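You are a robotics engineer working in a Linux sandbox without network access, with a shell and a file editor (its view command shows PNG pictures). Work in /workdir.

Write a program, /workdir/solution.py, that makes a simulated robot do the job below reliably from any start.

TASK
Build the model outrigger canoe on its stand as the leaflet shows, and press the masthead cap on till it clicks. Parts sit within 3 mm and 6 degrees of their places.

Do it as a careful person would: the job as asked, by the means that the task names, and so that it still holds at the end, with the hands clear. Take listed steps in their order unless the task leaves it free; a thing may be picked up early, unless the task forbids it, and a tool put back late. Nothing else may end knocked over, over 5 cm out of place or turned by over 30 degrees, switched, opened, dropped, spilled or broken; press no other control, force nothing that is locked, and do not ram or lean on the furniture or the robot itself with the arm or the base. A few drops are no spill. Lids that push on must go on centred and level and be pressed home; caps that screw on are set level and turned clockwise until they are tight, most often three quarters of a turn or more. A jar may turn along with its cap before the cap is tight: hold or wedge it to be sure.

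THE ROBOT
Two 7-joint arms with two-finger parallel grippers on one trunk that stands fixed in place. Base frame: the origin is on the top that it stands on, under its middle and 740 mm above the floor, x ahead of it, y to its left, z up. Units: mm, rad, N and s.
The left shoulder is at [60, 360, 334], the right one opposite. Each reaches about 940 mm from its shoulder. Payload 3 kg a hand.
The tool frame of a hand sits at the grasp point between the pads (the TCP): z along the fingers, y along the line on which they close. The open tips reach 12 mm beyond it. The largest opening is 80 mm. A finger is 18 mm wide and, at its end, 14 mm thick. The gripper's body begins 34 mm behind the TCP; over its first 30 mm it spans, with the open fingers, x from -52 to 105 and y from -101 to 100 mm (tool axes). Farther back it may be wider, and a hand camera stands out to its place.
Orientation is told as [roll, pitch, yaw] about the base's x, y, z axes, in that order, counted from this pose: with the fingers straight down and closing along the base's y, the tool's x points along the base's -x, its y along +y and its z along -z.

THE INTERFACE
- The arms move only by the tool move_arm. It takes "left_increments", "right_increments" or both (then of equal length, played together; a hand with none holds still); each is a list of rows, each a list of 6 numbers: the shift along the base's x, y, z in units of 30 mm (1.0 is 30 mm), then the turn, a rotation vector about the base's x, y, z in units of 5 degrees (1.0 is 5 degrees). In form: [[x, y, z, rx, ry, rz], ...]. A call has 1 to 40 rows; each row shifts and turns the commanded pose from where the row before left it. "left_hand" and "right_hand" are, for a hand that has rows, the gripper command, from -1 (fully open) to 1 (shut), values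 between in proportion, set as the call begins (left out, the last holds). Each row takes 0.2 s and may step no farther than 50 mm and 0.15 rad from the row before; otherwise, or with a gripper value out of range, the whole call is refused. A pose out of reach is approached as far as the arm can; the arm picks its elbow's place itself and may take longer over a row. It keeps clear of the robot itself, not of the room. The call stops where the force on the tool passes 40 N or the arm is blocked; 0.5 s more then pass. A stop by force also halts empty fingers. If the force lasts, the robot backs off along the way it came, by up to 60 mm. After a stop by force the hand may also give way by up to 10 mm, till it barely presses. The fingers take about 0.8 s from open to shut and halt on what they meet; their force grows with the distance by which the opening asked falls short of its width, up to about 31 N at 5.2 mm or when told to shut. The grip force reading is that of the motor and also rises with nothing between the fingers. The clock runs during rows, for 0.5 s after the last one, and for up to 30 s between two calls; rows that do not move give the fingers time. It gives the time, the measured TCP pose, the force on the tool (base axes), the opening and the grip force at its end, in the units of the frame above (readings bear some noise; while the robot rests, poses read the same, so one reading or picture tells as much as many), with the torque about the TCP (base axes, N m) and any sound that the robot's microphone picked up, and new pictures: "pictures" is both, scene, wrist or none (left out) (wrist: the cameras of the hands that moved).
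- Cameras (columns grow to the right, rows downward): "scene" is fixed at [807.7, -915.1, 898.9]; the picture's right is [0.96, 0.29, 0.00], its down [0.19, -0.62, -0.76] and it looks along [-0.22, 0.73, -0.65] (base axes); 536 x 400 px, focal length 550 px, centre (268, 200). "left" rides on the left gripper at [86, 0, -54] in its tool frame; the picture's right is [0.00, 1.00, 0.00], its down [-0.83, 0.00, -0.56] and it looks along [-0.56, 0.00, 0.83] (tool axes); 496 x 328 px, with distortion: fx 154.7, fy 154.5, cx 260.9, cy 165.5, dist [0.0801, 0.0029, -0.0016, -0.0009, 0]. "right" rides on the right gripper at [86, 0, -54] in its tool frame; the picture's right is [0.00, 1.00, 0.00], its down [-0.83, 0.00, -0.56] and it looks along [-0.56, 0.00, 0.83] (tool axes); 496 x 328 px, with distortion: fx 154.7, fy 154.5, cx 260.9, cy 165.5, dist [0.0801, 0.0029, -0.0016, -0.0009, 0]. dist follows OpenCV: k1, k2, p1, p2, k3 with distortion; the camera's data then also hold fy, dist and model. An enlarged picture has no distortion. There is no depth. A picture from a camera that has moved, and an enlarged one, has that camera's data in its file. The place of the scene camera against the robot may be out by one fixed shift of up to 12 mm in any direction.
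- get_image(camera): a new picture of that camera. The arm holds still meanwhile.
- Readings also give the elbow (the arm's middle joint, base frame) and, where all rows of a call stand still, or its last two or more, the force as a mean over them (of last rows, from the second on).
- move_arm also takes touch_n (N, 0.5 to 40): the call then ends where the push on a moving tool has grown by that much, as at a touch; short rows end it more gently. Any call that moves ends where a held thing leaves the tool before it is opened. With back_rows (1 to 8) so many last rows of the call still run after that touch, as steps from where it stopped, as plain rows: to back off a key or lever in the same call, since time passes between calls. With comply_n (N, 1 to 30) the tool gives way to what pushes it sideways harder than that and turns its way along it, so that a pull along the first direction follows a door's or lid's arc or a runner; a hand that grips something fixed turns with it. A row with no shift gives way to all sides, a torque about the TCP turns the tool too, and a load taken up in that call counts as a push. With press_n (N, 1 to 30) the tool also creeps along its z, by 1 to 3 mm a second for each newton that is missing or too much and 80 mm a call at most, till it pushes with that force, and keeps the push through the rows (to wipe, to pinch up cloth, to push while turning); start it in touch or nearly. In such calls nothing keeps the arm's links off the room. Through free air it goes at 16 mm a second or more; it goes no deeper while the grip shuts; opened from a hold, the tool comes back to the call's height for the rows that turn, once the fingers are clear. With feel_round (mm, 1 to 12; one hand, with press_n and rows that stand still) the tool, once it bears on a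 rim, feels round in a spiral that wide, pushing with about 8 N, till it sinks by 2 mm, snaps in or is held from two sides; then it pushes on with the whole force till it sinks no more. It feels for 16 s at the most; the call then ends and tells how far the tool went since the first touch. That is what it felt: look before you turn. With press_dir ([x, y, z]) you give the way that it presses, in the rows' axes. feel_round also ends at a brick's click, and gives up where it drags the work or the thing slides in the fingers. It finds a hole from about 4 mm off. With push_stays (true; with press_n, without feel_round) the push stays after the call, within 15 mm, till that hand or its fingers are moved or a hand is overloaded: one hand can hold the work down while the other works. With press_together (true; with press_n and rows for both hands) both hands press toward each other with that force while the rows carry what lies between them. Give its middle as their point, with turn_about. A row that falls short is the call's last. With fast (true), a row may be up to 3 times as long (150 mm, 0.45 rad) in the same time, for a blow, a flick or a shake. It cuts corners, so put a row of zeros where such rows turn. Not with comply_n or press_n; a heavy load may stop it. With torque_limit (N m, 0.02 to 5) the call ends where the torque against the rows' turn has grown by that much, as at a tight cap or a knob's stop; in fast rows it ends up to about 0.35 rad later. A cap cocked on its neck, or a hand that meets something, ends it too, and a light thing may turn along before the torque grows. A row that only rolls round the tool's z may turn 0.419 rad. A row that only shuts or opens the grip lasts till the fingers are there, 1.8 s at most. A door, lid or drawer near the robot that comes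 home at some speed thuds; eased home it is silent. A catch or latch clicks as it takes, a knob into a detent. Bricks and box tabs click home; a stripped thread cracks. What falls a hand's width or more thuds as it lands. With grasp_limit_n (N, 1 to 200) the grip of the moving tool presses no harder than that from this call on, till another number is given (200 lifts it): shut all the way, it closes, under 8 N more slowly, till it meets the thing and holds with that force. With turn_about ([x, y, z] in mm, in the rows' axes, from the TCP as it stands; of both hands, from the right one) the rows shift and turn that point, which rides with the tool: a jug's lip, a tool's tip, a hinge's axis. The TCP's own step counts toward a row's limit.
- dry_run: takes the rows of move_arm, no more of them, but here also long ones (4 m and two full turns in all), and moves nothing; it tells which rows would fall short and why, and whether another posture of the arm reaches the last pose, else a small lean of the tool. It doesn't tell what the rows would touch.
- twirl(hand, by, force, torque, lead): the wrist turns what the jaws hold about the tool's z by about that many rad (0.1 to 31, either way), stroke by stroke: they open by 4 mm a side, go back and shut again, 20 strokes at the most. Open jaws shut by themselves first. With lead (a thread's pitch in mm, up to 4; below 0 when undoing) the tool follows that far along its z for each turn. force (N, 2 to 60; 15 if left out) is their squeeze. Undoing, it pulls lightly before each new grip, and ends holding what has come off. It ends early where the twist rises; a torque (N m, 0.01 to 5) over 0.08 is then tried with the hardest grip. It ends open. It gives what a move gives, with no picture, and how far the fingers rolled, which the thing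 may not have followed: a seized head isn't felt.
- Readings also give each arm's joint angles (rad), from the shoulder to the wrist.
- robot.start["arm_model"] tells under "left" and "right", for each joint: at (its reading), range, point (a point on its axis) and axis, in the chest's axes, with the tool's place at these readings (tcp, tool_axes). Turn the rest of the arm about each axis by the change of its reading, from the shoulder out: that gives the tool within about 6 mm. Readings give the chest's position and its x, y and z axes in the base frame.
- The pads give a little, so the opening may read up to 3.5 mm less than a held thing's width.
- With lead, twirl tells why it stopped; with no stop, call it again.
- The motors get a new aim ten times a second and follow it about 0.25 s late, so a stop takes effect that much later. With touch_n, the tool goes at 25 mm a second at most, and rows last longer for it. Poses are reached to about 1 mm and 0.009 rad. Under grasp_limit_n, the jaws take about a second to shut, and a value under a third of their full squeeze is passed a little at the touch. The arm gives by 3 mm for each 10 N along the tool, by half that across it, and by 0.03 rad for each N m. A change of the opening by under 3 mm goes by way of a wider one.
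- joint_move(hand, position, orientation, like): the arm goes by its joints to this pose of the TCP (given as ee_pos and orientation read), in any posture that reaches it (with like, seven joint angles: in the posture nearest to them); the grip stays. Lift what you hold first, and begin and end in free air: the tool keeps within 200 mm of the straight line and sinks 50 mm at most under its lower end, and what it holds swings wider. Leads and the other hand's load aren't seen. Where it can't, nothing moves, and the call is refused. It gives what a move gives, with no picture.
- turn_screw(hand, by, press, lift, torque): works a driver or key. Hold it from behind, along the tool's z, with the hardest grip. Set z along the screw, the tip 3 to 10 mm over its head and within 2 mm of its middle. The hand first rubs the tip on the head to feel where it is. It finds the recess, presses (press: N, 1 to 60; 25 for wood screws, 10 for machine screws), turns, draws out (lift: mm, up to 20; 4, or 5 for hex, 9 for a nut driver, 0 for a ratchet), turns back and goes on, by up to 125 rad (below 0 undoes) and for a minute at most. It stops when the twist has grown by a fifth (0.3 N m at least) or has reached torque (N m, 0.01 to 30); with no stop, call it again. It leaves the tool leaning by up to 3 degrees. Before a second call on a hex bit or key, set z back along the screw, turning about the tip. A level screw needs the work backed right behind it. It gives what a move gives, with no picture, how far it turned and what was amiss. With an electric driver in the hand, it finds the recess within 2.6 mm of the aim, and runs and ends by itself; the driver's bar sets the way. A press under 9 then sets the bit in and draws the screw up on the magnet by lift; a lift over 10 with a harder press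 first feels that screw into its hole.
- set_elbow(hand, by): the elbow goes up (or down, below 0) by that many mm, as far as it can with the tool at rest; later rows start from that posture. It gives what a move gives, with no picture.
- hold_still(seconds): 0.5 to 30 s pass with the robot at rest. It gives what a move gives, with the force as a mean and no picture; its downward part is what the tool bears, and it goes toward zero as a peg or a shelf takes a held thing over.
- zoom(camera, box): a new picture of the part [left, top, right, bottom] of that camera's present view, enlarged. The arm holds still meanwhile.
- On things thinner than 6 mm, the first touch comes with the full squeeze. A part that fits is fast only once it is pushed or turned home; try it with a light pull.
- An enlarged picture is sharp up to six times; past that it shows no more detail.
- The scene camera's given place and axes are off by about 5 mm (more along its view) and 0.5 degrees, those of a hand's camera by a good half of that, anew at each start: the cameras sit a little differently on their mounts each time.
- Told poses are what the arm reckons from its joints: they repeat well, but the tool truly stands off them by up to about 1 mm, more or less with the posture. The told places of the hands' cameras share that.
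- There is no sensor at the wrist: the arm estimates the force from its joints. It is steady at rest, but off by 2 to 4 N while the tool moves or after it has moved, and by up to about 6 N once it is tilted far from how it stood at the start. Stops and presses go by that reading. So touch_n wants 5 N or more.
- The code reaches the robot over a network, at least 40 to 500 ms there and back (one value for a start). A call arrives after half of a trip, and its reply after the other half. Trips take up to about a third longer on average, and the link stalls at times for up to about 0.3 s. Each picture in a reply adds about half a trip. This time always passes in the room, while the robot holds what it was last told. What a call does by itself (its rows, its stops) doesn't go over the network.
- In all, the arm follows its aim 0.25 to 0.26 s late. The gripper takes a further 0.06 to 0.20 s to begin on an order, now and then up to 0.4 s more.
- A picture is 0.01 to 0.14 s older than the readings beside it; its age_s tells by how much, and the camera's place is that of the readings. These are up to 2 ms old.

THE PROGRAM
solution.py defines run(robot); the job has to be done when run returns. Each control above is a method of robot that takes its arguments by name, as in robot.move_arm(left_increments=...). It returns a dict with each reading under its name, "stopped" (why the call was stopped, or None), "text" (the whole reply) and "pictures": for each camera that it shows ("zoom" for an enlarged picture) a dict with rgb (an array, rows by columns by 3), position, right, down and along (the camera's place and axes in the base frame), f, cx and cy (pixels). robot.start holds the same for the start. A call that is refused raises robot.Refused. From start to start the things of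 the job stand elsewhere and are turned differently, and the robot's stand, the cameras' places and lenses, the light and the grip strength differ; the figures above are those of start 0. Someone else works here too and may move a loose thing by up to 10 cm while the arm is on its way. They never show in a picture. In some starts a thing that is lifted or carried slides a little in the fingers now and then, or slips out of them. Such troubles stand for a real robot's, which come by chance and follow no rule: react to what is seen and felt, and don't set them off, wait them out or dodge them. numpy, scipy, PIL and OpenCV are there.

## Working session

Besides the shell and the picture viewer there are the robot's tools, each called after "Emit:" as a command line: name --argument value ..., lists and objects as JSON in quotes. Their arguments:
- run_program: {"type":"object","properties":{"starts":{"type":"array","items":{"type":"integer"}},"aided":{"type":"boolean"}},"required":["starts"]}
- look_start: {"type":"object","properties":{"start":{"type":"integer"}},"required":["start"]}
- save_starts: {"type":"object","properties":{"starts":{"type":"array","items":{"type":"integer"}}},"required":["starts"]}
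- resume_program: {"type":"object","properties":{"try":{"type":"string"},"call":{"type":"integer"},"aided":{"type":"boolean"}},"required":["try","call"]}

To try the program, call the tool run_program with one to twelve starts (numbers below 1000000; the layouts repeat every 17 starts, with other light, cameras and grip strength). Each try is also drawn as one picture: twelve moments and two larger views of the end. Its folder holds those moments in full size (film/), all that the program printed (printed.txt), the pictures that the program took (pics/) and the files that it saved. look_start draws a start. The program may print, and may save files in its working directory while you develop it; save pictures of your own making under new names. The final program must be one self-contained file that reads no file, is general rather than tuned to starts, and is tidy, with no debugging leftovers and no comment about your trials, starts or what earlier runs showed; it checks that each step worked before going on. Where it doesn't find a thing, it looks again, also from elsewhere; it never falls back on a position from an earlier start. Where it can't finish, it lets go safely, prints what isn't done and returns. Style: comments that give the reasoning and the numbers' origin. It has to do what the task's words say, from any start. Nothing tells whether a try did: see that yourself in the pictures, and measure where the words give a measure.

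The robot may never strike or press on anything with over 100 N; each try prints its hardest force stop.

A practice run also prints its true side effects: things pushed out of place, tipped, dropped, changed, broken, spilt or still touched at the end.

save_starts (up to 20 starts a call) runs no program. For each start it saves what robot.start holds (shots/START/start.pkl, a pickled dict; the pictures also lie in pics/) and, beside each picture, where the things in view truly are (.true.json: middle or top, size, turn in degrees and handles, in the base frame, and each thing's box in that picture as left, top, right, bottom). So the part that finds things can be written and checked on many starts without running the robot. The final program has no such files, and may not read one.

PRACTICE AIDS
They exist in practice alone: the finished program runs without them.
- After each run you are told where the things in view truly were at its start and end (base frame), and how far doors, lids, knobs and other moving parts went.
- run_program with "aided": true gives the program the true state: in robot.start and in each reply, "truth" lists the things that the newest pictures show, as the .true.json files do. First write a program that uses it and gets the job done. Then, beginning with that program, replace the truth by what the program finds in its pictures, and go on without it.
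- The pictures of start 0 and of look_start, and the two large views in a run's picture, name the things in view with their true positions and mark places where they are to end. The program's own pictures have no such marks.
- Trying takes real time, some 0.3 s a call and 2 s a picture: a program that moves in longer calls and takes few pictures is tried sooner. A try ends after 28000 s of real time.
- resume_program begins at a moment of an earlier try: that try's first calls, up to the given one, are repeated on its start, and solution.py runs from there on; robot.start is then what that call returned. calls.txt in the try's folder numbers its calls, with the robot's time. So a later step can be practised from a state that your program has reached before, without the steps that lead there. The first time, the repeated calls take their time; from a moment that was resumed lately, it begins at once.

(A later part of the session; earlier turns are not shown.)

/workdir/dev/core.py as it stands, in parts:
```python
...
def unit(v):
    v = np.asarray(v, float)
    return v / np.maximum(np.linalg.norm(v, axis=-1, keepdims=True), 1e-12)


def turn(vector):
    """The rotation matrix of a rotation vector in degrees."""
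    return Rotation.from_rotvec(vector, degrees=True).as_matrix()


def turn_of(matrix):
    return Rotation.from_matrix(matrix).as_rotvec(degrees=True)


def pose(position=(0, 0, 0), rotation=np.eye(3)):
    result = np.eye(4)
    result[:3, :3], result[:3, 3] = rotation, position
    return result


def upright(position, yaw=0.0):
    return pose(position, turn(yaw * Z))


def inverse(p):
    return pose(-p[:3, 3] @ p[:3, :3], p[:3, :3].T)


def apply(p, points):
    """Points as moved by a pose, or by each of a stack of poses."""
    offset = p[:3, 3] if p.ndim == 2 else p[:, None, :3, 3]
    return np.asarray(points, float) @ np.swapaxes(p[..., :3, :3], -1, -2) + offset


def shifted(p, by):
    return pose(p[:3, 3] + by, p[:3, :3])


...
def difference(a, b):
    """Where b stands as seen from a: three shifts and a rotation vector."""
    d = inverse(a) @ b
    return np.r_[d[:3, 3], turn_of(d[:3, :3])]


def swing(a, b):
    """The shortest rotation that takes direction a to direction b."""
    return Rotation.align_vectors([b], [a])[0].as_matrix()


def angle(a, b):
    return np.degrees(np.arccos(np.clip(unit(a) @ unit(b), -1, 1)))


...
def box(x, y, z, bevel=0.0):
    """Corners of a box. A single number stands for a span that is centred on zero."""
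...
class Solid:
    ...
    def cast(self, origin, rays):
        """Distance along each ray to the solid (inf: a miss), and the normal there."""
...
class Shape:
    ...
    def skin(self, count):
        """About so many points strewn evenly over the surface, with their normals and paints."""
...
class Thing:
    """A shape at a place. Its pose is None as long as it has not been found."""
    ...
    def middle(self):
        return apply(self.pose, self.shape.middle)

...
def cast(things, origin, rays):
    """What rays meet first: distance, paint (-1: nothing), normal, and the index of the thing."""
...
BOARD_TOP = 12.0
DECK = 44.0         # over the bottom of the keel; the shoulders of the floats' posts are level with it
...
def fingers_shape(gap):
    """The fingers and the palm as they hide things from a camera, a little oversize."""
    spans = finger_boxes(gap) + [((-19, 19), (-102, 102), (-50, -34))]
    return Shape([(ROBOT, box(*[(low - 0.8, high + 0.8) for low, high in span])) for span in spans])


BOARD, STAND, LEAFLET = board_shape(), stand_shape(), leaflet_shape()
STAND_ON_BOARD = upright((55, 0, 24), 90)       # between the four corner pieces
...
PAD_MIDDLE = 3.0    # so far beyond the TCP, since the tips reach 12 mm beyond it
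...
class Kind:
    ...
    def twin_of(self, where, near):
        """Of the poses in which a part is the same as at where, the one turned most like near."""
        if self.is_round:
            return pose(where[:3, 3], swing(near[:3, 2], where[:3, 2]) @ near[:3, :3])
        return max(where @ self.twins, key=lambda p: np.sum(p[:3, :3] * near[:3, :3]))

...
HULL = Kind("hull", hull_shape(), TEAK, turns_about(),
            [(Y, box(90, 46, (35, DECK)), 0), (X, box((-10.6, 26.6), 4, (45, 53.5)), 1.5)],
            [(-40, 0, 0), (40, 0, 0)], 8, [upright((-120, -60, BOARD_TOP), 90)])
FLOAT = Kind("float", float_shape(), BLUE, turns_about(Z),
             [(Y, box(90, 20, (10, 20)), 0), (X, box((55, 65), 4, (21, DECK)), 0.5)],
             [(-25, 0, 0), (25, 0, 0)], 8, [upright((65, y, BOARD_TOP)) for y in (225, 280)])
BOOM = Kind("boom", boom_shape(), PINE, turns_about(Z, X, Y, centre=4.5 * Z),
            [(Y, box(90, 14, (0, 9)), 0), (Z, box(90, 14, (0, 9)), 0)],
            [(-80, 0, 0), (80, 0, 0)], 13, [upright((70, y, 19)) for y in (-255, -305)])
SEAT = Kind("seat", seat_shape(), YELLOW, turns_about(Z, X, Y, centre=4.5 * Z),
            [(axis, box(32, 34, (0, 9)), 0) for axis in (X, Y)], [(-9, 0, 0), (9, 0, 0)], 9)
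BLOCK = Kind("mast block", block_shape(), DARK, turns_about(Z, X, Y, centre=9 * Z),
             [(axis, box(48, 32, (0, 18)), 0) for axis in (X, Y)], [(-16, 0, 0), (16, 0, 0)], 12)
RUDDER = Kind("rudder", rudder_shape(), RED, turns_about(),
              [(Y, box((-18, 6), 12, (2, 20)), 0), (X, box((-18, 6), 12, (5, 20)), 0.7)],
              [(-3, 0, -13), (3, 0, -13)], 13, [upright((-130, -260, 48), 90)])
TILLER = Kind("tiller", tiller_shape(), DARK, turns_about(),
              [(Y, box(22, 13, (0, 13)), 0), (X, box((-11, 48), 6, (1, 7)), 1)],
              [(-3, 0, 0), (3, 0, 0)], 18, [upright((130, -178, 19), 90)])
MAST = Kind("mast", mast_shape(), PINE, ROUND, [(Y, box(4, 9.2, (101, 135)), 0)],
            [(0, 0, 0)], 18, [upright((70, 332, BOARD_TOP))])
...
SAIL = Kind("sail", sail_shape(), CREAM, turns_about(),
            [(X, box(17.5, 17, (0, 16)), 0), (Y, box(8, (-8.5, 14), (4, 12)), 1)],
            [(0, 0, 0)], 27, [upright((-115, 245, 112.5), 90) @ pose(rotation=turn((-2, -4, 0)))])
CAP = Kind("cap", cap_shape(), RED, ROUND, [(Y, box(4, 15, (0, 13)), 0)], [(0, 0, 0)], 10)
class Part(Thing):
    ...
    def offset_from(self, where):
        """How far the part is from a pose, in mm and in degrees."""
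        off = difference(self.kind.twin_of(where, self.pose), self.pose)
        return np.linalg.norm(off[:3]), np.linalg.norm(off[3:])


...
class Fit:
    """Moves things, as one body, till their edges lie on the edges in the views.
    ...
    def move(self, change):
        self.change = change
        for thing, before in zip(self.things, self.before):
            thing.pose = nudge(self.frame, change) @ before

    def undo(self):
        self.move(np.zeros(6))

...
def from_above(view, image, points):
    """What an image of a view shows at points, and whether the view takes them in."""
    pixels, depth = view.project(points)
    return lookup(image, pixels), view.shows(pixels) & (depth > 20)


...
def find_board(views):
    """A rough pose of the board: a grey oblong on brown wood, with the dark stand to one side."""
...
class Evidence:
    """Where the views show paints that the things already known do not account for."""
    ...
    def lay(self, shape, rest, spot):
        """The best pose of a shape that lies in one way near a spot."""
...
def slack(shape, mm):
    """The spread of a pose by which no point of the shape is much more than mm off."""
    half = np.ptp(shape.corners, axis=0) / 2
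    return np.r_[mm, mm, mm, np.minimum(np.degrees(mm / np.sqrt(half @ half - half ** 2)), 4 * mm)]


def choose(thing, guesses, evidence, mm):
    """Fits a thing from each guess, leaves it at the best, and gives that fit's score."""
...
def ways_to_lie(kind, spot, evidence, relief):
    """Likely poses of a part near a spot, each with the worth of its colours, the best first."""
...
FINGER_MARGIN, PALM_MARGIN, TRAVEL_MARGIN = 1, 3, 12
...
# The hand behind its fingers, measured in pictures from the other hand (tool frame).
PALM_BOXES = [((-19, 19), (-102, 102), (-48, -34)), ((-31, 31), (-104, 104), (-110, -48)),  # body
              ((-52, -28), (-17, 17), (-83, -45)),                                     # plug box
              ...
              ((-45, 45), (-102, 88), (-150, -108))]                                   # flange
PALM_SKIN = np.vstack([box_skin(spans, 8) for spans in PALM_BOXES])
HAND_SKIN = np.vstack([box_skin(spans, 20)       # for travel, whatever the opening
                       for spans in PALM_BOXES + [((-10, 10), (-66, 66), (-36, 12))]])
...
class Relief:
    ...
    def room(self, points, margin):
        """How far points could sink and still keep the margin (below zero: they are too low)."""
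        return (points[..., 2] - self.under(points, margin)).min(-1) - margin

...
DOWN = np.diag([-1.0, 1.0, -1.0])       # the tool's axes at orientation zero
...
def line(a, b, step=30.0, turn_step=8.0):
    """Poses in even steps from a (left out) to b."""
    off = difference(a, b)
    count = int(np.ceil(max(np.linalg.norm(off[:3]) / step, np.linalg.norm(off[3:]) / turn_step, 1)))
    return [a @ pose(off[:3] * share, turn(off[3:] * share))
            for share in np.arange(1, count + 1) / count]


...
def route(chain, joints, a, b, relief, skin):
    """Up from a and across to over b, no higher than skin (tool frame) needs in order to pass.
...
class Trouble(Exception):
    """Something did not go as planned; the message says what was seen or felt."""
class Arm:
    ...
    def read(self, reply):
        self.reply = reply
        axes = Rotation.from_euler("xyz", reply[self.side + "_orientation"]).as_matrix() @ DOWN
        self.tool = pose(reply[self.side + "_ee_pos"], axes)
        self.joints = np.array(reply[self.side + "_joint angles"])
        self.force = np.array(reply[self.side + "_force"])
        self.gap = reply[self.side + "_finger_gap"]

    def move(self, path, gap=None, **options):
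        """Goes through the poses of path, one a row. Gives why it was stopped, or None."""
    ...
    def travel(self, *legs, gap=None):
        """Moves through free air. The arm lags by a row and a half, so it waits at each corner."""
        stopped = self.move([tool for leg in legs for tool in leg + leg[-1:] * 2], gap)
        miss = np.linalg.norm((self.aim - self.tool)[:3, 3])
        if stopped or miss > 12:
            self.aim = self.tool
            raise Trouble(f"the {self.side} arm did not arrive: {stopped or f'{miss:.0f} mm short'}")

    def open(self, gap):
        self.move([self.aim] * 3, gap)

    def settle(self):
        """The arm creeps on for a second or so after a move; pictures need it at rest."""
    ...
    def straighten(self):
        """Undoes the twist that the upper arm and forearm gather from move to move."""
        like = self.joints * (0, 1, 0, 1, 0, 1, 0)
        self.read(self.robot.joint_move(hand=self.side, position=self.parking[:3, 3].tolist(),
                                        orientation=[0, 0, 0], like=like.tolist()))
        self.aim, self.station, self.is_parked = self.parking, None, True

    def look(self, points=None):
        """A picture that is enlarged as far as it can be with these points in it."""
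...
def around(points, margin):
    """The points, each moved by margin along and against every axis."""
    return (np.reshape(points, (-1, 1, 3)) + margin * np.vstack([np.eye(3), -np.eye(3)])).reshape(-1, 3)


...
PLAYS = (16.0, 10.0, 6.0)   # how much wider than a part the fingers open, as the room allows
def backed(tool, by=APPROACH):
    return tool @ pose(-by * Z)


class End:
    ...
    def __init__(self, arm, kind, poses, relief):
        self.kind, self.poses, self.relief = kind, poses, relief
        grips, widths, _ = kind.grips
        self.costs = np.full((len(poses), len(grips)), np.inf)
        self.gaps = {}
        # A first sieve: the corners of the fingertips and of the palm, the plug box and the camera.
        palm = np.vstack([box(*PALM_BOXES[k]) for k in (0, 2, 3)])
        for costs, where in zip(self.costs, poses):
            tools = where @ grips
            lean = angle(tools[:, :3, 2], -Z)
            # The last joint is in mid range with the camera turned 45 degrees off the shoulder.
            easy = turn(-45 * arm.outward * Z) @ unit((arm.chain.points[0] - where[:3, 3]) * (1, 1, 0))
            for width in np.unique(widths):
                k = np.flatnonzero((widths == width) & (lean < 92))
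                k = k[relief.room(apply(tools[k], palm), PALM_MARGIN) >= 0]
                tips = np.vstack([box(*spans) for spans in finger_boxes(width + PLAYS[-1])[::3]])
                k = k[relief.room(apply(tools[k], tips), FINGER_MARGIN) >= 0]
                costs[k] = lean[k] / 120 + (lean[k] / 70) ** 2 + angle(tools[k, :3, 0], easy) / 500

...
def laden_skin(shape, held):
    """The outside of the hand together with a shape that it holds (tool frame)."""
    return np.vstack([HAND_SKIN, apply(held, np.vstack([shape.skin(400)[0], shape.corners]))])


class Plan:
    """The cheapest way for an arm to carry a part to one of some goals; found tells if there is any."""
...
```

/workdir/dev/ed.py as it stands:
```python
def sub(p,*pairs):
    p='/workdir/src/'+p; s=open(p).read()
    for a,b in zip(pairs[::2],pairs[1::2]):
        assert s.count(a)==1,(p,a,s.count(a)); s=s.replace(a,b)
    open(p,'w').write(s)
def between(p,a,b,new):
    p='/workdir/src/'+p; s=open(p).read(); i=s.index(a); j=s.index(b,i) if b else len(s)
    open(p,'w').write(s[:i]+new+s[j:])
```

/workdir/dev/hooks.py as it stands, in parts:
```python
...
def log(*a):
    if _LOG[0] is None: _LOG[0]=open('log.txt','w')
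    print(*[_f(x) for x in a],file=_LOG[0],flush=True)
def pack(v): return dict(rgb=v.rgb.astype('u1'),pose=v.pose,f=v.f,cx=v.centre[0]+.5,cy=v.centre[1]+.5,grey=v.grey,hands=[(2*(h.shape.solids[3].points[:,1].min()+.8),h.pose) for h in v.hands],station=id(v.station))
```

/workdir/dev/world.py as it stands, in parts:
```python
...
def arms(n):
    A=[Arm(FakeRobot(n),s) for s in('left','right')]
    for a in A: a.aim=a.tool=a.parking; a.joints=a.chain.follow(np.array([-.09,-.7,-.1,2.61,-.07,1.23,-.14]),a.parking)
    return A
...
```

```bash
cd /workdir && python3 - <<'E'
exec(open('dev/ed.py').read())
between('40_room.py','PALM_BOXES =','PALM_SKIN =','''PALM_BOXES = [((-52, -28), (-17, 17), (-83, -45)),                                      # plug box
              ((75, 110), (-12, 12), (-84, -50)),                                       # camera
              *[((-half, half), (-103, 103), z) for half, z in                          # tapered body
                [(19, (-42, -34)), (22, (-56, -42)), (26, (-75, -56)), (31, (-110, -75))]],
              ((30, 85), (-8, 8), (-96, -66)),                                          # bracket
              ((-45, 45), (-102, 88), (-150, -108))]                                    # flange
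''')
sub('55_plan.py','for k in (0, 2, 3)])','for k in range(3)])','of the palm, the plug box and the camera','of the plug box, the camera and the palm')
sub('22_parts.py','(X, box((-11, 48), 6, (1, 7)), 1)','(X, box((-11, 48), 6, (1, 7)), 0.7)',
 '[(Y, box(90, 20, (10, 20)), 0), (X, box((55, 65), 4, (21, DECK)), 0.5)]','[(Y, box(90, 20, (10, 20)), 0), (X, box((55, 65), 4, (21, DECK)), 0.7),\n              (Y, box((58, 62), 10, (21, DECK)), 1)]')
E
cat > src/60_bench.py <<'E'
# ----------------------------------------------------------------------------------------------
# The bench: both arms, and where everything is.
# ----------------------------------------------------------------------------------------------

FLAT = np.array([1, 1, 0.01, 0.01, 0.01, 0.25])     # spread of a big thing that lies flat, per mm
SEEN = 0.65     # fits to the thing itself score 0.8 and more, fits to other edges about 0.2 to 0.5


class Bench:
    def __init__(self, robot):
        self.arms = [Arm(robot, side) for side in ("left", "right")]
        self.board, self.stand = Thing("board", BOARD), Thing("stand", STAND)
        self.leaflet = Thing("leaflet", LEAFLET)
        # Big parts come first: once they are known, their paints no longer mislead.
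        self.parts = [Part(kind) for kind in (SAIL, HULL, FLOAT, FLOAT, MAST, BOOM, BOOM, RUDDER,
                                              BLOCK, TILLER, SEAT, CAP)]

    def others(self, *left_out):
        return [thing for thing in (self.board, self.stand, self.leaflet, *self.parts)
                if thing.pose is not None and thing not in left_out]

    def by_nearness(self, point):
        return sorted(self.arms, key=lambda arm: np.linalg.norm(arm.chain.points[0] - point)
                      - 60 * (not arm.is_parked))

    # Moving about. Only one arm is out at a time, so the two never meet.

    def go(self, arm, target, gap=Arm.OPEN):
        way = route(arm.chain, arm.joints, arm.aim, target, Relief(self.others()), HAND_SKIN)
        if way is None:
            return False
        for other in self.arms:
            if other is not arm:
                self.park(other)
        up, across, _ = way
        if np.linalg.norm(up[-1] - arm.aim) > 1:
            arm.travel(up)
        arm.travel(across, line(across[-1], target, 20), gap=gap)
        return True

    def park(self, arm):
        if not arm.is_parked:
            if not self.go(arm, arm.parking):
                arm.travel(line(arm.aim, shifted(arm.aim, (arm.parking - arm.aim)[2, 3] * Z)))
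            arm.straighten()

    # The first look round.

    def survey(self):
        for arm in self.arms:
            arm.travel(line(arm.aim, shifted(arm.aim, (arm.parking - arm.aim)[2, 3] * Z)))
            arm.travel(line(arm.aim, arm.parking), gap=Arm.OPEN)
            arm.straighten()
        wide = [arm.look() for arm in self.arms]
        self.board.pose = find_board(wide)
        self.stand.pose = self.board.pose @ STAND_ON_BOARD
        bare = [[(x, y, BOARD_TOP) for x in range(-150, 151, 10)]
                for y in range(-340, 341, 10) if abs(y) > 110]
        for arm, view in zip(self.arms, wide):
            colours, inside = from_above(view, view.rgb, apply(self.board.pose, bare))
            arm.grey = view.grey = np.median(colours[inside], 0)
        Fit([self.board, self.stand], wide, [], 8 * FLAT)
        views = []
        for arm in self.arms:
            views += self.calibrate(arm)
            self.park(arm)
        views += [view for arm in self.arms for view in self.tiles(arm)]
        Fit([self.board], views[:8], [self.stand], 0.5 * FLAT, search=False)
        self.find_leaflet([arm.look() for arm in self.arms])
        for kind in dict.fromkeys(part.kind for part in self.parts):
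            for part, home in zip([p for p in self.parts if p.kind is kind], kind.homes):
                if choose(part, [self.board.pose @ home], Evidence(views, self.others(part)), 1.5) < SEEN:
                    part.pose = None
        for part in self.parts:
            if part.pose is None:
                self.guess(part, views)
        return views

    def tiles(self, arm):
        """Four pictures of the arm's half of the board and of the table round it."""
        return [arm.look(self.board.pose[:3, 3] + box(x, np.multiply(y, arm.outward), 0))
                for x in ((-330, -50), (-80, 200)) for y in ((-20, 290), (250, 560))]

    def find_leaflet(self, views):
        evidence = Evidence(views, self.others())
        spot = self.board.pose[:3, 3] - 300 * X     # it stands between the board and the robot
        self.leaflet.pose = evidence.lay(LEAFLET, np.eye(3), spot)
        for mm in (15, 4):
            fit = Fit([self.leaflet], views, self.others(), mm * FLAT)
        log("leaflet", self.leaflet.middle, turn_of(self.leaflet.pose[:3, :3]), fit.score)

    def calibrate(self, arm):
        """Finds how the camera truly sits on its hand, from four views of the stand.

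        The stand lies level at a known height, which gives the camera's height and tilt; turning
        the hand gives its offset, and shifting the hand gives its turn."""
        views, tools, fits = [], [], []
        for yaw in (30, -30, -90, -150):
            axes = turn(yaw * arm.outward * Z) @ DOWN
            # 235 mm keeps the fingertips over the sail, wherever that may be.
            tool = pose(self.stand.pose[:3, 3] * (1, 1, 0) + 30 * axes[:, 0] + 235 * Z, axes)
            if not views:
                arm.travel(line(arm.aim, shifted(tool, 100 * Z)))
            arm.travel(line(arm.aim, tool))
            views.append(arm.look(around(self.stand.corners, 15)))
            tools.append(arm.tool)
            both = [self.stand, self.board]
            Fit(both, views[-1:], [], (6, 6, 4, 0.4, 0.4, 1.5), self.stand.pose)
            fit = Fit(both[:1], views[-1:], both, (3, 3, 3, 1, 1, 1), self.stand.pose, search=False)
            if fit.score > 0.5:
                fits.append((arm.tool, inverse(views[-1].pose) @ self.stand.pose,
                             fit.covariance + np.diag([Fit.ARM_ERROR] * 3 + [0.06] * 3) ** 2))
        if len(fits) < 3:
            raise Trouble(f"the {arm.side} camera does not make out the stand")
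        level = upright((*self.stand.pose[:2, 3], STAND_ON_BOARD[2, 3]),
                        turn_of(self.stand.pose[:3, :3])[2])

        def unpack(x):
            return arm.mount @ pose(x[:3], turn(x[3:6])), level @ upright((*x[6:8], 0), x[8])

        def misses(x):
            mount, stand = unpack(x)
            return np.concatenate([x[:6] / (3, 3, 6, 0.4, 0.4, 0.4)] + [
                np.linalg.solve(np.linalg.cholesky(covariance), difference(tool @ mount @ seen, stand))
                for tool, seen, covariance in fits])

        x = least_squares(misses, np.zeros(9), loss="soft_l1").x
        arm.mount, self.stand.pose = unpack(x)
        log("mount", x, self.stand.pose[:3, 3], len(fits))
        self.board.pose = self.stand.pose @ inverse(STAND_ON_BOARD)
        for view, tool in zip(views, tools):
            view.pose = tool @ arm.mount
        return views

    # Looking for one part.

    def leads(self, part, views):
        """Poses near which the views suggest the part, the likeliest first."""
        evidence, relief = Evidence(views, self.others(part)), Relief(self.others(part))
        spots = evidence.spots(part.kind, relief, self.board.pose[:2, 3] - (80, 0), (300, 620), 4)
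        matches = [ways_to_lie(part.kind, spot, evidence, relief)[0] for spot in spots]
        log("leads", part.name, [(worth, apply(where, part.shape.middle)) for worth, where in matches])
        return [where for worth, where in sorted(matches, key=lambda m: -m[0]) if worth > 0.05]

    def guess(self, part, views):
        """A first idea of where a loose part is, so that the arms keep clear of it."""
        part.pose = next(iter(self.leads(part, views)), None)

    def vantages(self, arm, thing):
        """Tool poses from which the camera sees a thing, the best first."""
        relief, others = Relief(self.others()), self.others(thing)
        points, normals, _ = thing.shape.skin(160)
        points, normals = apply(thing.pose, points), normals @ thing.pose[:3, :3].T
        options = []
        for yaw, far in itertools.product(range(0, 360, 30), (0, 50, 120, 200)):
            axes = turn(yaw * Z) @ DOWN
            # 25 degrees off plumb is well clear of the fingers, which begin at 50.
            distance = far + 140 + thing.shape.radius / 2
            eye = thing.middle + distance * (turn(25 * axes[:, 1]).T @ Z)
            tool = pose(eye - axes @ arm.mount[:3, 3], axes)
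            if relief.room(apply(tool, HAND_SKIN), TRAVEL_MARGIN) > 10:
                sights = (points - eye)[((points - eye) * normals).sum(1) < 0]
                fingers = Thing("fingers", fingers_shape(Arm.OPEN), tool)
                hidden = cast(others + [fingers], eye, unit(sights))[0] < np.linalg.norm(sights, axis=1) - 3
                options.append((3 * hidden.mean() + far / 150 + angle(axes[:, 0], arm.aim[:3, 0]) / 300, tool))
        return [tool for _, tool in sorted(options, key=lambda option: option[0])]

    def close_views(self, thing, margin, arm=None):
        """Two close pictures of a thing, from sides that are at least 60 degrees apart."""
        arm, views = arm or self.by_nearness(thing.middle)[0], []
        for _ in range(2):
            for tool in self.vantages(arm, thing):
                if (not views or angle(tool[:3, 0], arm.aim[:3, 0]) > 75) and self.go(arm, tool):
                    views.append(arm.look(around(thing.corners, margin)))
                    break
        return views

    def inspect(self, part):
        """Looks closely at where a part is thought to be. Tells whether it is there."""
        before = part.pose
        part.views = self.close_views(part, 22)
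        evidence, relief = Evidence(part.views, self.others(part)), Relief(self.others(part))
        spot = next(evidence.spots(part.kind, relief, part.middle[:2], (25, 25), 1))
        matches = ways_to_lie(part.kind, spot, evidence, relief)
        guesses = [where for worth, where in matches[:12] if worth > max(0.0, matches[0][0] - 0.2)]
        choose(part, [before] + guesses, evidence, 3)
        score = choose(part, [part.pose], evidence, 1.5)
        log("inspect", part.name, score, part.middle, part.pose[:3, 2], turn_of(part.pose[:3, :3]))
        dump("inspect", part, part.views, self)
        if score < SEEN:
            part.pose = before
        return score >= SEEN

    def sweeps(self, last_seen):
        """Sets of pictures in which to look for a part: from here, from afar, then from all round."""
        for arm in self.arms:
            if not arm.is_parked and last_seen is not None:
                self.go(arm, shifted(arm.aim, max(0, 240 - arm.aim[2, 3]) * Z))
                yield [arm.look(around(last_seen, 150) * (1, 1, 0))]
        for arm in self.arms:
            self.park(arm)
        yield [view for arm in self.arms for view in self.tiles(arm)]
        for arm in self.arms:
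            for x, y, yaw in ((60, 100, -150), (60, 400, -150), (-60, 200, 70)):
                place = self.board.pose[:3, 3] + (x, y * arm.outward, 330)
                if self.go(arm, pose(place, turn(yaw * arm.outward * Z) @ DOWN)):
                    yield self.tiles(arm)

    def locate(self, part):
        """Makes sure where a part is now, searching farther and farther if it has moved."""
        last_seen = None if part.pose is None else part.middle
        if last_seen is not None and self.inspect(part):
            return
        tried = []
        for views in self.sweeps(last_seen):
            for lead in self.leads(part, views)[:3]:
                part.pose = lead
                if sum(np.linalg.norm(part.middle - other) < 12 for other in tried) < 2:
                    tried.append(part.middle)
                    if self.inspect(part):
                        return
        part.pose = None
        raise Trouble(f"the {part.name} is nowhere to be seen")


E
cat > src/70_build.py <<'E'
# ----------------------------------------------------------------------------------------------
# Building.
# ----------------------------------------------------------------------------------------------

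class Place:
    """Where a part belongs: on the parts in some other places, or on the stand."""

    def __init__(self, step, kind, bearers, position, yaw=0):
        self.step, self.kind, self.bearers = step, kind, bearers
        self.on_bearer = upright(position, yaw)
        self.part = None


def leaflet_places():
    """The steps as the leaflet numbers them; its step 1 is the stand, which is set up already."""
    hull = Place(2, HULL, [], (0, 0, 0))
    floats = [Place(3, FLOAT, [], (0, y, 0)) for y in (-80, 80)]
    booms = [Place(4, BOOM, [hull, *floats], (x, 0, DECK), 90) for x in (60, -60)]
    seat, block = Place(5, SEAT, [hull], (-99, 0, DECK)), Place(5, BLOCK, [hull], (8, 0, DECK))
    rudder = Place(6, RUDDER, [hull], (-153, 0, DECK))
    tiller = Place(7, TILLER, [rudder], (0, 0, 20))
    mast = Place(8, MAST, [block], (0, 0, 0))
    sail = Place(9, SAIL, [mast], (0, 0, 135))
    cap = Place(10, CAP, [mast, sail], (0, 0, 162 - CAP.depth))
    return [hull, *floats, *booms, seat, block, rudder, tiller, mast, sail, cap]


class Carry:
    """One part, from the moment the hand comes for it until the hand has let go."""

    def __init__(self, bench, part, plan):
        self.bench, self.part, self.plan, self.arm = bench, part, plan, plan.arm
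        self.held = None        # the part's pose in the tool frame

    def step(self, path, **options):
        """Moves with the part. Gives why the move was stopped; raises Trouble if the part is lost."""
        stopped = self.arm.move(path, **options)
        self.part.pose = self.arm.tool @ self.held
        if self.arm.gap < self.plan.width - 4:
            self.held = None
            raise Trouble(f"the {self.part.name} has slipped out of the fingers")
        return stopped

    def trim(self, tool):
        """Friction leaves the arm up to 1 mm off its aim, so it aims off by as much."""
        for _ in range(2):
            self.arm.settle()
            off = difference(self.arm.tool, tool)
            if np.abs(off).max() < 0.35:
                break
            self.arm.move([self.arm.aim @ pose(off[:3], turn(off[3:]))] * 2)

    def pick(self):
        arm, part, plan, bench = self.arm, self.part, self.plan, self.bench
        part.pose = plan.origin
        if not bench.go(arm, backed(part.pose @ plan.grip), plan.pick_gap):
            raise Trouble(f"there is no way to the {part.name}")
        view = arm.look(around(part.corners, 6))
        fit = Fit([part], [view], bench.others(), slack(part.shape, 1))
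        fit.undo()
        log("ready", fit.score, fit.count, fit.change)
        if fit.score < SEEN - 0.1 or np.abs(fit.change[:3]).max() > 4:
            dump("ready", part, [view], bench)
            raise Trouble(f"the {part.name} is no longer where it was")
        Fit([part], part.views + [view], bench.others(), slack(part.shape, 1), search=False)
        part.pose = part.kind.twin_of(part.pose, plan.origin)
        dump("ready", part, [view], bench)
        grasp = part.pose @ plan.grip
        stopped = arm.move(line(arm.aim, backed(grasp, 20), 5) + line(backed(grasp, 20), grasp, 3),
                           touch_n=12)
        if stopped and np.linalg.norm(difference(grasp, arm.tool)[:3]) > 2:
            raise Trouble(f"the fingers met something on their way to the {part.name}")
        self.trim(grasp)
        arm.move([arm.aim] * 4, gap=0)
        log("gripped", arm.gap, plan.width, difference(grasp, arm.tool), arm.force, stopped)
        if not -3.5 < arm.gap - plan.width < 2:     # the pads give by up to 3.5 mm
            arm.open(plan.pick_gap)
            raise Trouble(f"the fingers shut to {arm.gap:.0f} mm on the {part.name}")
        # The pads centre and square the part; along them it stays as it lay.
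        off = difference(grasp, arm.tool) * (1, 0, 1, 0, 1, 0)
        self.held = inverse(plan.grip @ pose(off[:3], turn(off[3:])))
        if self.step(line(arm.aim, shifted(arm.aim, 24 * Z), 4)):
            raise Trouble(f"the {part.name} does not come free")
        self.look_at_part()

    def look_at_part(self):
        """Measures how the part sits in the hand: it may have slid or swung between the pads."""
        arm, part = self.arm, self.part
        arm.settle()
        part.pose = arm.tool @ self.held
        views = [arm.look(around(part.corners, 5))]
        if part.kind in (MAST, SAIL):       # their keys are small beside the whole
            views.append(arm.look(around(apply(part.pose, part.kind.keys), 25)))
        for mm in (1, 4):
            spread = (mm, 0.4, mm, 0.7, 2.5 * mm, 0.7 * mm)
            fit = Fit([part], views, self.bench.others(), spread, arm.tool @ pose(PAD_MIDDLE * Z))
            log("in hand", part.name, mm, fit.score, fit.count, fit.change, np.sqrt(np.diag(fit.covariance)))
            if fit.score > SEEN:
                break
            fit.undo()
        dump("hand", part, views, self.bench)
        self.held = inverse(arm.tool) @ part.pose

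    def tool_for(self, goal):
        """The tool pose that brings the part to the planned twin of goal."""
        goal = self.part.kind.twin_of(goal, self.plan.goal)
        return goal @ inverse(self.held)

    def bring_over(self, goal, height):
        arm = self.arm
        hover = shifted(self.tool_for(goal), height * Z)
        way = route(arm.chain, arm.joints, arm.aim, hover, Relief(self.bench.others(self.part)),
                    laden_skin(self.part.shape, self.held))
        if way is None:
            raise Trouble(f"there is no way to carry the {self.part.name}")
        up, across, _ = way
        stopped = self.step(line(arm.aim, up[-1], 20) + up[-1:] * 2 + across + across[-1:] * 2)
        if stopped:
            raise Trouble(f"carrying the {self.part.name} was stopped: {stopped}")

    def let_go(self):
        self.arm.open(self.plan.width + PLAYS[-1])
        self.held = None
        self.arm.move(line(self.arm.aim, backed(self.arm.aim), 5), gap=self.plan.put_gap)


class Builder(Bench):
    def __init__(self, robot):
        super().__init__(robot)
        self.places = leaflet_places()

    def bearers(self, place):
        return [bearer.part for bearer in place.bearers] or [self.stand]

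    def goal(self, place):
        """The pose of a seated part, from where its bearers are seen to be."""
        first = self.bearers(place)[0]
        base = first.kind.twin_of(first.pose, self.stand.pose) if place.bearers else first.pose
        goal = base @ place.on_bearer
        if place.kind is BOOM:      # it has to meet the floats' pins too: share out the misfit
            pins = [goal[:3, 3]] + [apply(FLOAT.twin_of(part.pose, base), place.on_bearer[:3, 3])
                                    for part in self.bearers(place)[1:]]
            goal = pose(np.average(pins, 0, (2, 1, 1)), swing(goal[:3, 0], pins[2] - pins[1]) @ goal[:3, :3])
        return goal

    def look_at_bearers(self, carry, place):
        arm, bearers = carry.arm, self.bearers(place)
        keys = apply(self.goal(place), place.kind.keys + place.kind.depth * Z)
        view = arm.look(around(keys, {HULL: 110, FLOAT: 50, SEAT: 35, BLOCK: 35}.get(place.kind, 22)))
        if bearers[0].name == MAST.name:    # the mast rocks about its foot
            frame, spread = bearers[0].pose, (0.1, 0.1, 0.2, 0.6, 0.6, 1)
        else:
            frame, spread = pose(keys.mean(0)), (1, 1, 0.2, 0.1, 0.1, 0.4)
        fit = Fit(bearers, [view], self.others(), spread, frame)
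        log("bearers", fit.score, fit.count, fit.change, np.sqrt(np.diag(fit.covariance)))
        dump("mate", bearers[0], [view], self)
        if fit.score < 0.5:
            fit.undo()
        return fit.score >= 0.5

    def insert(self, carry, place):
        arm, part, depth = carry.arm, carry.part, place.kind.depth
        carry.bring_over(self.goal(place), depth + 14)
        if (arm.aim - self.tool_at(carry, place))[2, 3] > depth + 20:
            carry.look_at_part()
            carry.step(line(arm.aim, shifted(self.tool_at(carry, place), (depth + 14) * Z), 10))
        for attempt in range(3):
            carry.look_at_part()
            self.look_at_bearers(carry, place)
            seat = self.tool_at(carry, place)
            mouth = shifted(seat, (depth + 2) * Z)
            carry.step(line(arm.aim, mouth, 4))
            carry.trim(mouth)
            log("mouth", difference(mouth, arm.tool), (arm.aim - arm.tool)[:3, 3], arm.force)
            stopped = carry.step(line(arm.aim, shifted(arm.aim, -(depth + 5) * Z), 1.5), touch_n=12)
            short = (arm.tool - seat)[2, 3]
            log("down", short, difference(seat, arm.tool), arm.force, stopped, arm.reply.get("sound"))
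            if part.kind is CAP:
                for k in range(8):
                    stopped = carry.step(line(arm.aim, shifted(arm.aim, -1.5 * Z), 0.75))
                    log("cap", (arm.tool - seat)[2, 3], arm.force, stopped, {k: v for k, v in arm.reply.items() if "sound" in k or "click" in str(v) and k != "text"})
                    if abs(arm.force[2]) > 28 or stopped:
                        break
                carry.look_at_part()
                return
            if short < 1.5:
                carry.step([shifted(arm.tool, 0.3 * Z)])
                return
            carry.step(line(arm.aim, shifted(seat, (depth + 12) * Z), 4))
        raise Trouble(f"the {part.name} does not go into its place")

    def tool_at(self, carry, place):
        return carry.tool_for(self.goal(place))

    def fit_part(self, part, places):
        self.locate(part)
        twins = part.kind.twins
        goals = np.concatenate([self.goal(place) @ twins for place in places])
        for arm in self.by_nearness(part.middle):
            plan = Plan(arm, part, goals, self.others(part))
            if plan.found:
                break
        else:
            raise Trouble(f"no grip on the {part.name} suits its place")
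        place = places[plan.goal_index // len(twins)]
        self.carry = carry = Carry(self, part, plan)
        carry.pick()
        self.insert(carry, place)
        carry.let_go()
        part.pose = part.kind.twin_of(self.goal(place), part.pose)
        view = arm.look(around(part.corners, 8))
        if part.kind is MAST:
            fit = Fit([part], [view], self.others(), (0.2, 0.2, 0.2, 1.5, 1.5, 0.1), part.pose)
        else:
            fit = Fit([part], [view], self.others(), slack(part.shape, 1))
        log("placed", part.name, fit.score, fit.change, part.offset_from(self.goal(place)))
        dump("placed", part, [view], self)
        if part.kind is not MAST:
            fit.undo()
        place.part, part.place = part, place

    def build(self):
        for step, kind in dict.fromkeys((p.step, p.kind) for p in self.places):
            for part in sorted([p for p in self.parts if p.kind is kind], key=lambda p: p.pose[2, 2] if p.pose is not None else 0):
                for attempt in range(3):
                    log("=====", part.name, self.arms[0].reply["clock"], self.arms[1].reply["clock"])
                    try:
                        self.fit_part(part, [p for p in self.places if p.kind is kind and not p.part])
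                        break
                    except Trouble as trouble:
                        print(trouble)
                        log("TROUBLE", trouble)
                        if self.carry.held is not None:
                            return
                else:
                    return


def run(robot):
    builder = Builder(robot)
    builder.survey()
    builder.build()
    for arm in builder.arms:
        builder.park(arm)
E
cat >> dev/hooks.py <<'E'
_N=[0]
def dump(tag,thing,views,bench):
    _N[0]+=1; T=bench.others(); log('   #',_N[0],tag)
    pickle.dump(dict(tag=tag,which=T.index(thing) if thing in T else -1,things=[(t.name,t.pose) for t in T],views=[pack(v) for v in views]),open(f'd{_N[0]:03d}.pkl','wb'))
E
cat > build.sh <<'E'
#!/bin/sh
# development build: with logging hooks
cd /workdir; cat dev/hooks.py src/*.py > dev/core.py; cp dev/core.py solution.py; python3 -c "import sys; sys.path.insert(0,'dev'); import core"
E
./build.sh
```

```text
(no output)
```

Emit:
run_program --starts '[10]'

```text
start 10: the program ran to its end; ended at 773 s after 507 calls; force stops 0; side effects: none; picture: runs/013_start10/film.png
truly, at the start (base frame, mm): canoe hull middle [435.0, -97.0, 42.0], turned 90.0 degrees; outrigger float middle [620.0, 185.0, 41.0], turned 180.0 degrees; cross boom middle [625.0, -295.0, 24.0], turned 180.0 degrees; outrigger float middle [620.0, 240.0, 41.0], turned 180.0 degrees; cross boom middle [625.0, -345.0, 24.0], turned 180.0 degrees; mast block middle [427.0, -395.0, 21.0], turned 104.0 degrees; stern seat middle [637.0, -244.0, 17.0], turned 39.0 degrees; canoe rudder middle [425.0, -315.0, 51.0], turned 90.0 degrees; canoe tiller middle [685.0, -199.0, 26.0], turned 90.0 degrees; canoe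 mast middle [625.0, 292.0, 93.0], turned 90.0 degrees; lateen sail middle [437.0, 205.0, 112.0], turned 90.0 degrees; masthead cap middle [697.0, 335.0, 9.0], turned -48.0 degrees; model stand middle [610.0, -40.0, 33.0], turned 90.0 degrees; canoe work board middle [555.0, -40.0, 66.0], turned 90.0 degrees; canoe leaflet middle [250.0, -72.0, 133.0], turned 96.0 degrees
truly, at the end (base frame, mm): canoe hull middle [609.0, -37.0, 54.0], turned 90.0 degrees; outrigger float middle [530.0, -40.0, 53.0], turned -90.0 degrees; cross boom middle [610.0, -100.0, 73.0], turned -180.0 degrees; outrigger float middle [690.0, -40.0, 53.0], turned -90.0 degrees; cross boom middle [610.0, 20.0, 73.0], turned -180.0 degrees; mast block middle [609.0, -32.0, 77.0], turned 90.0 degrees; stern seat middle [610.0, -139.0, 73.0], turned 90.0 degrees; canoe rudder middle [611.0, -208.0, 71.0], turned 91.0 degrees; canoe tiller middle [611.0, -175.0, 94.0], turned 91.0 degrees; canoe mast middle [609.0, -33.0, 149.0], turned 34.0 degrees; lateen sail middle [460.0, 27.0, 31.0], turned 73.0 degrees; masthead cap middle [697.0, 335.0, 9.0], turned -48.0 degrees
the seat is no longer where it was
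the sail does not go into its place
```

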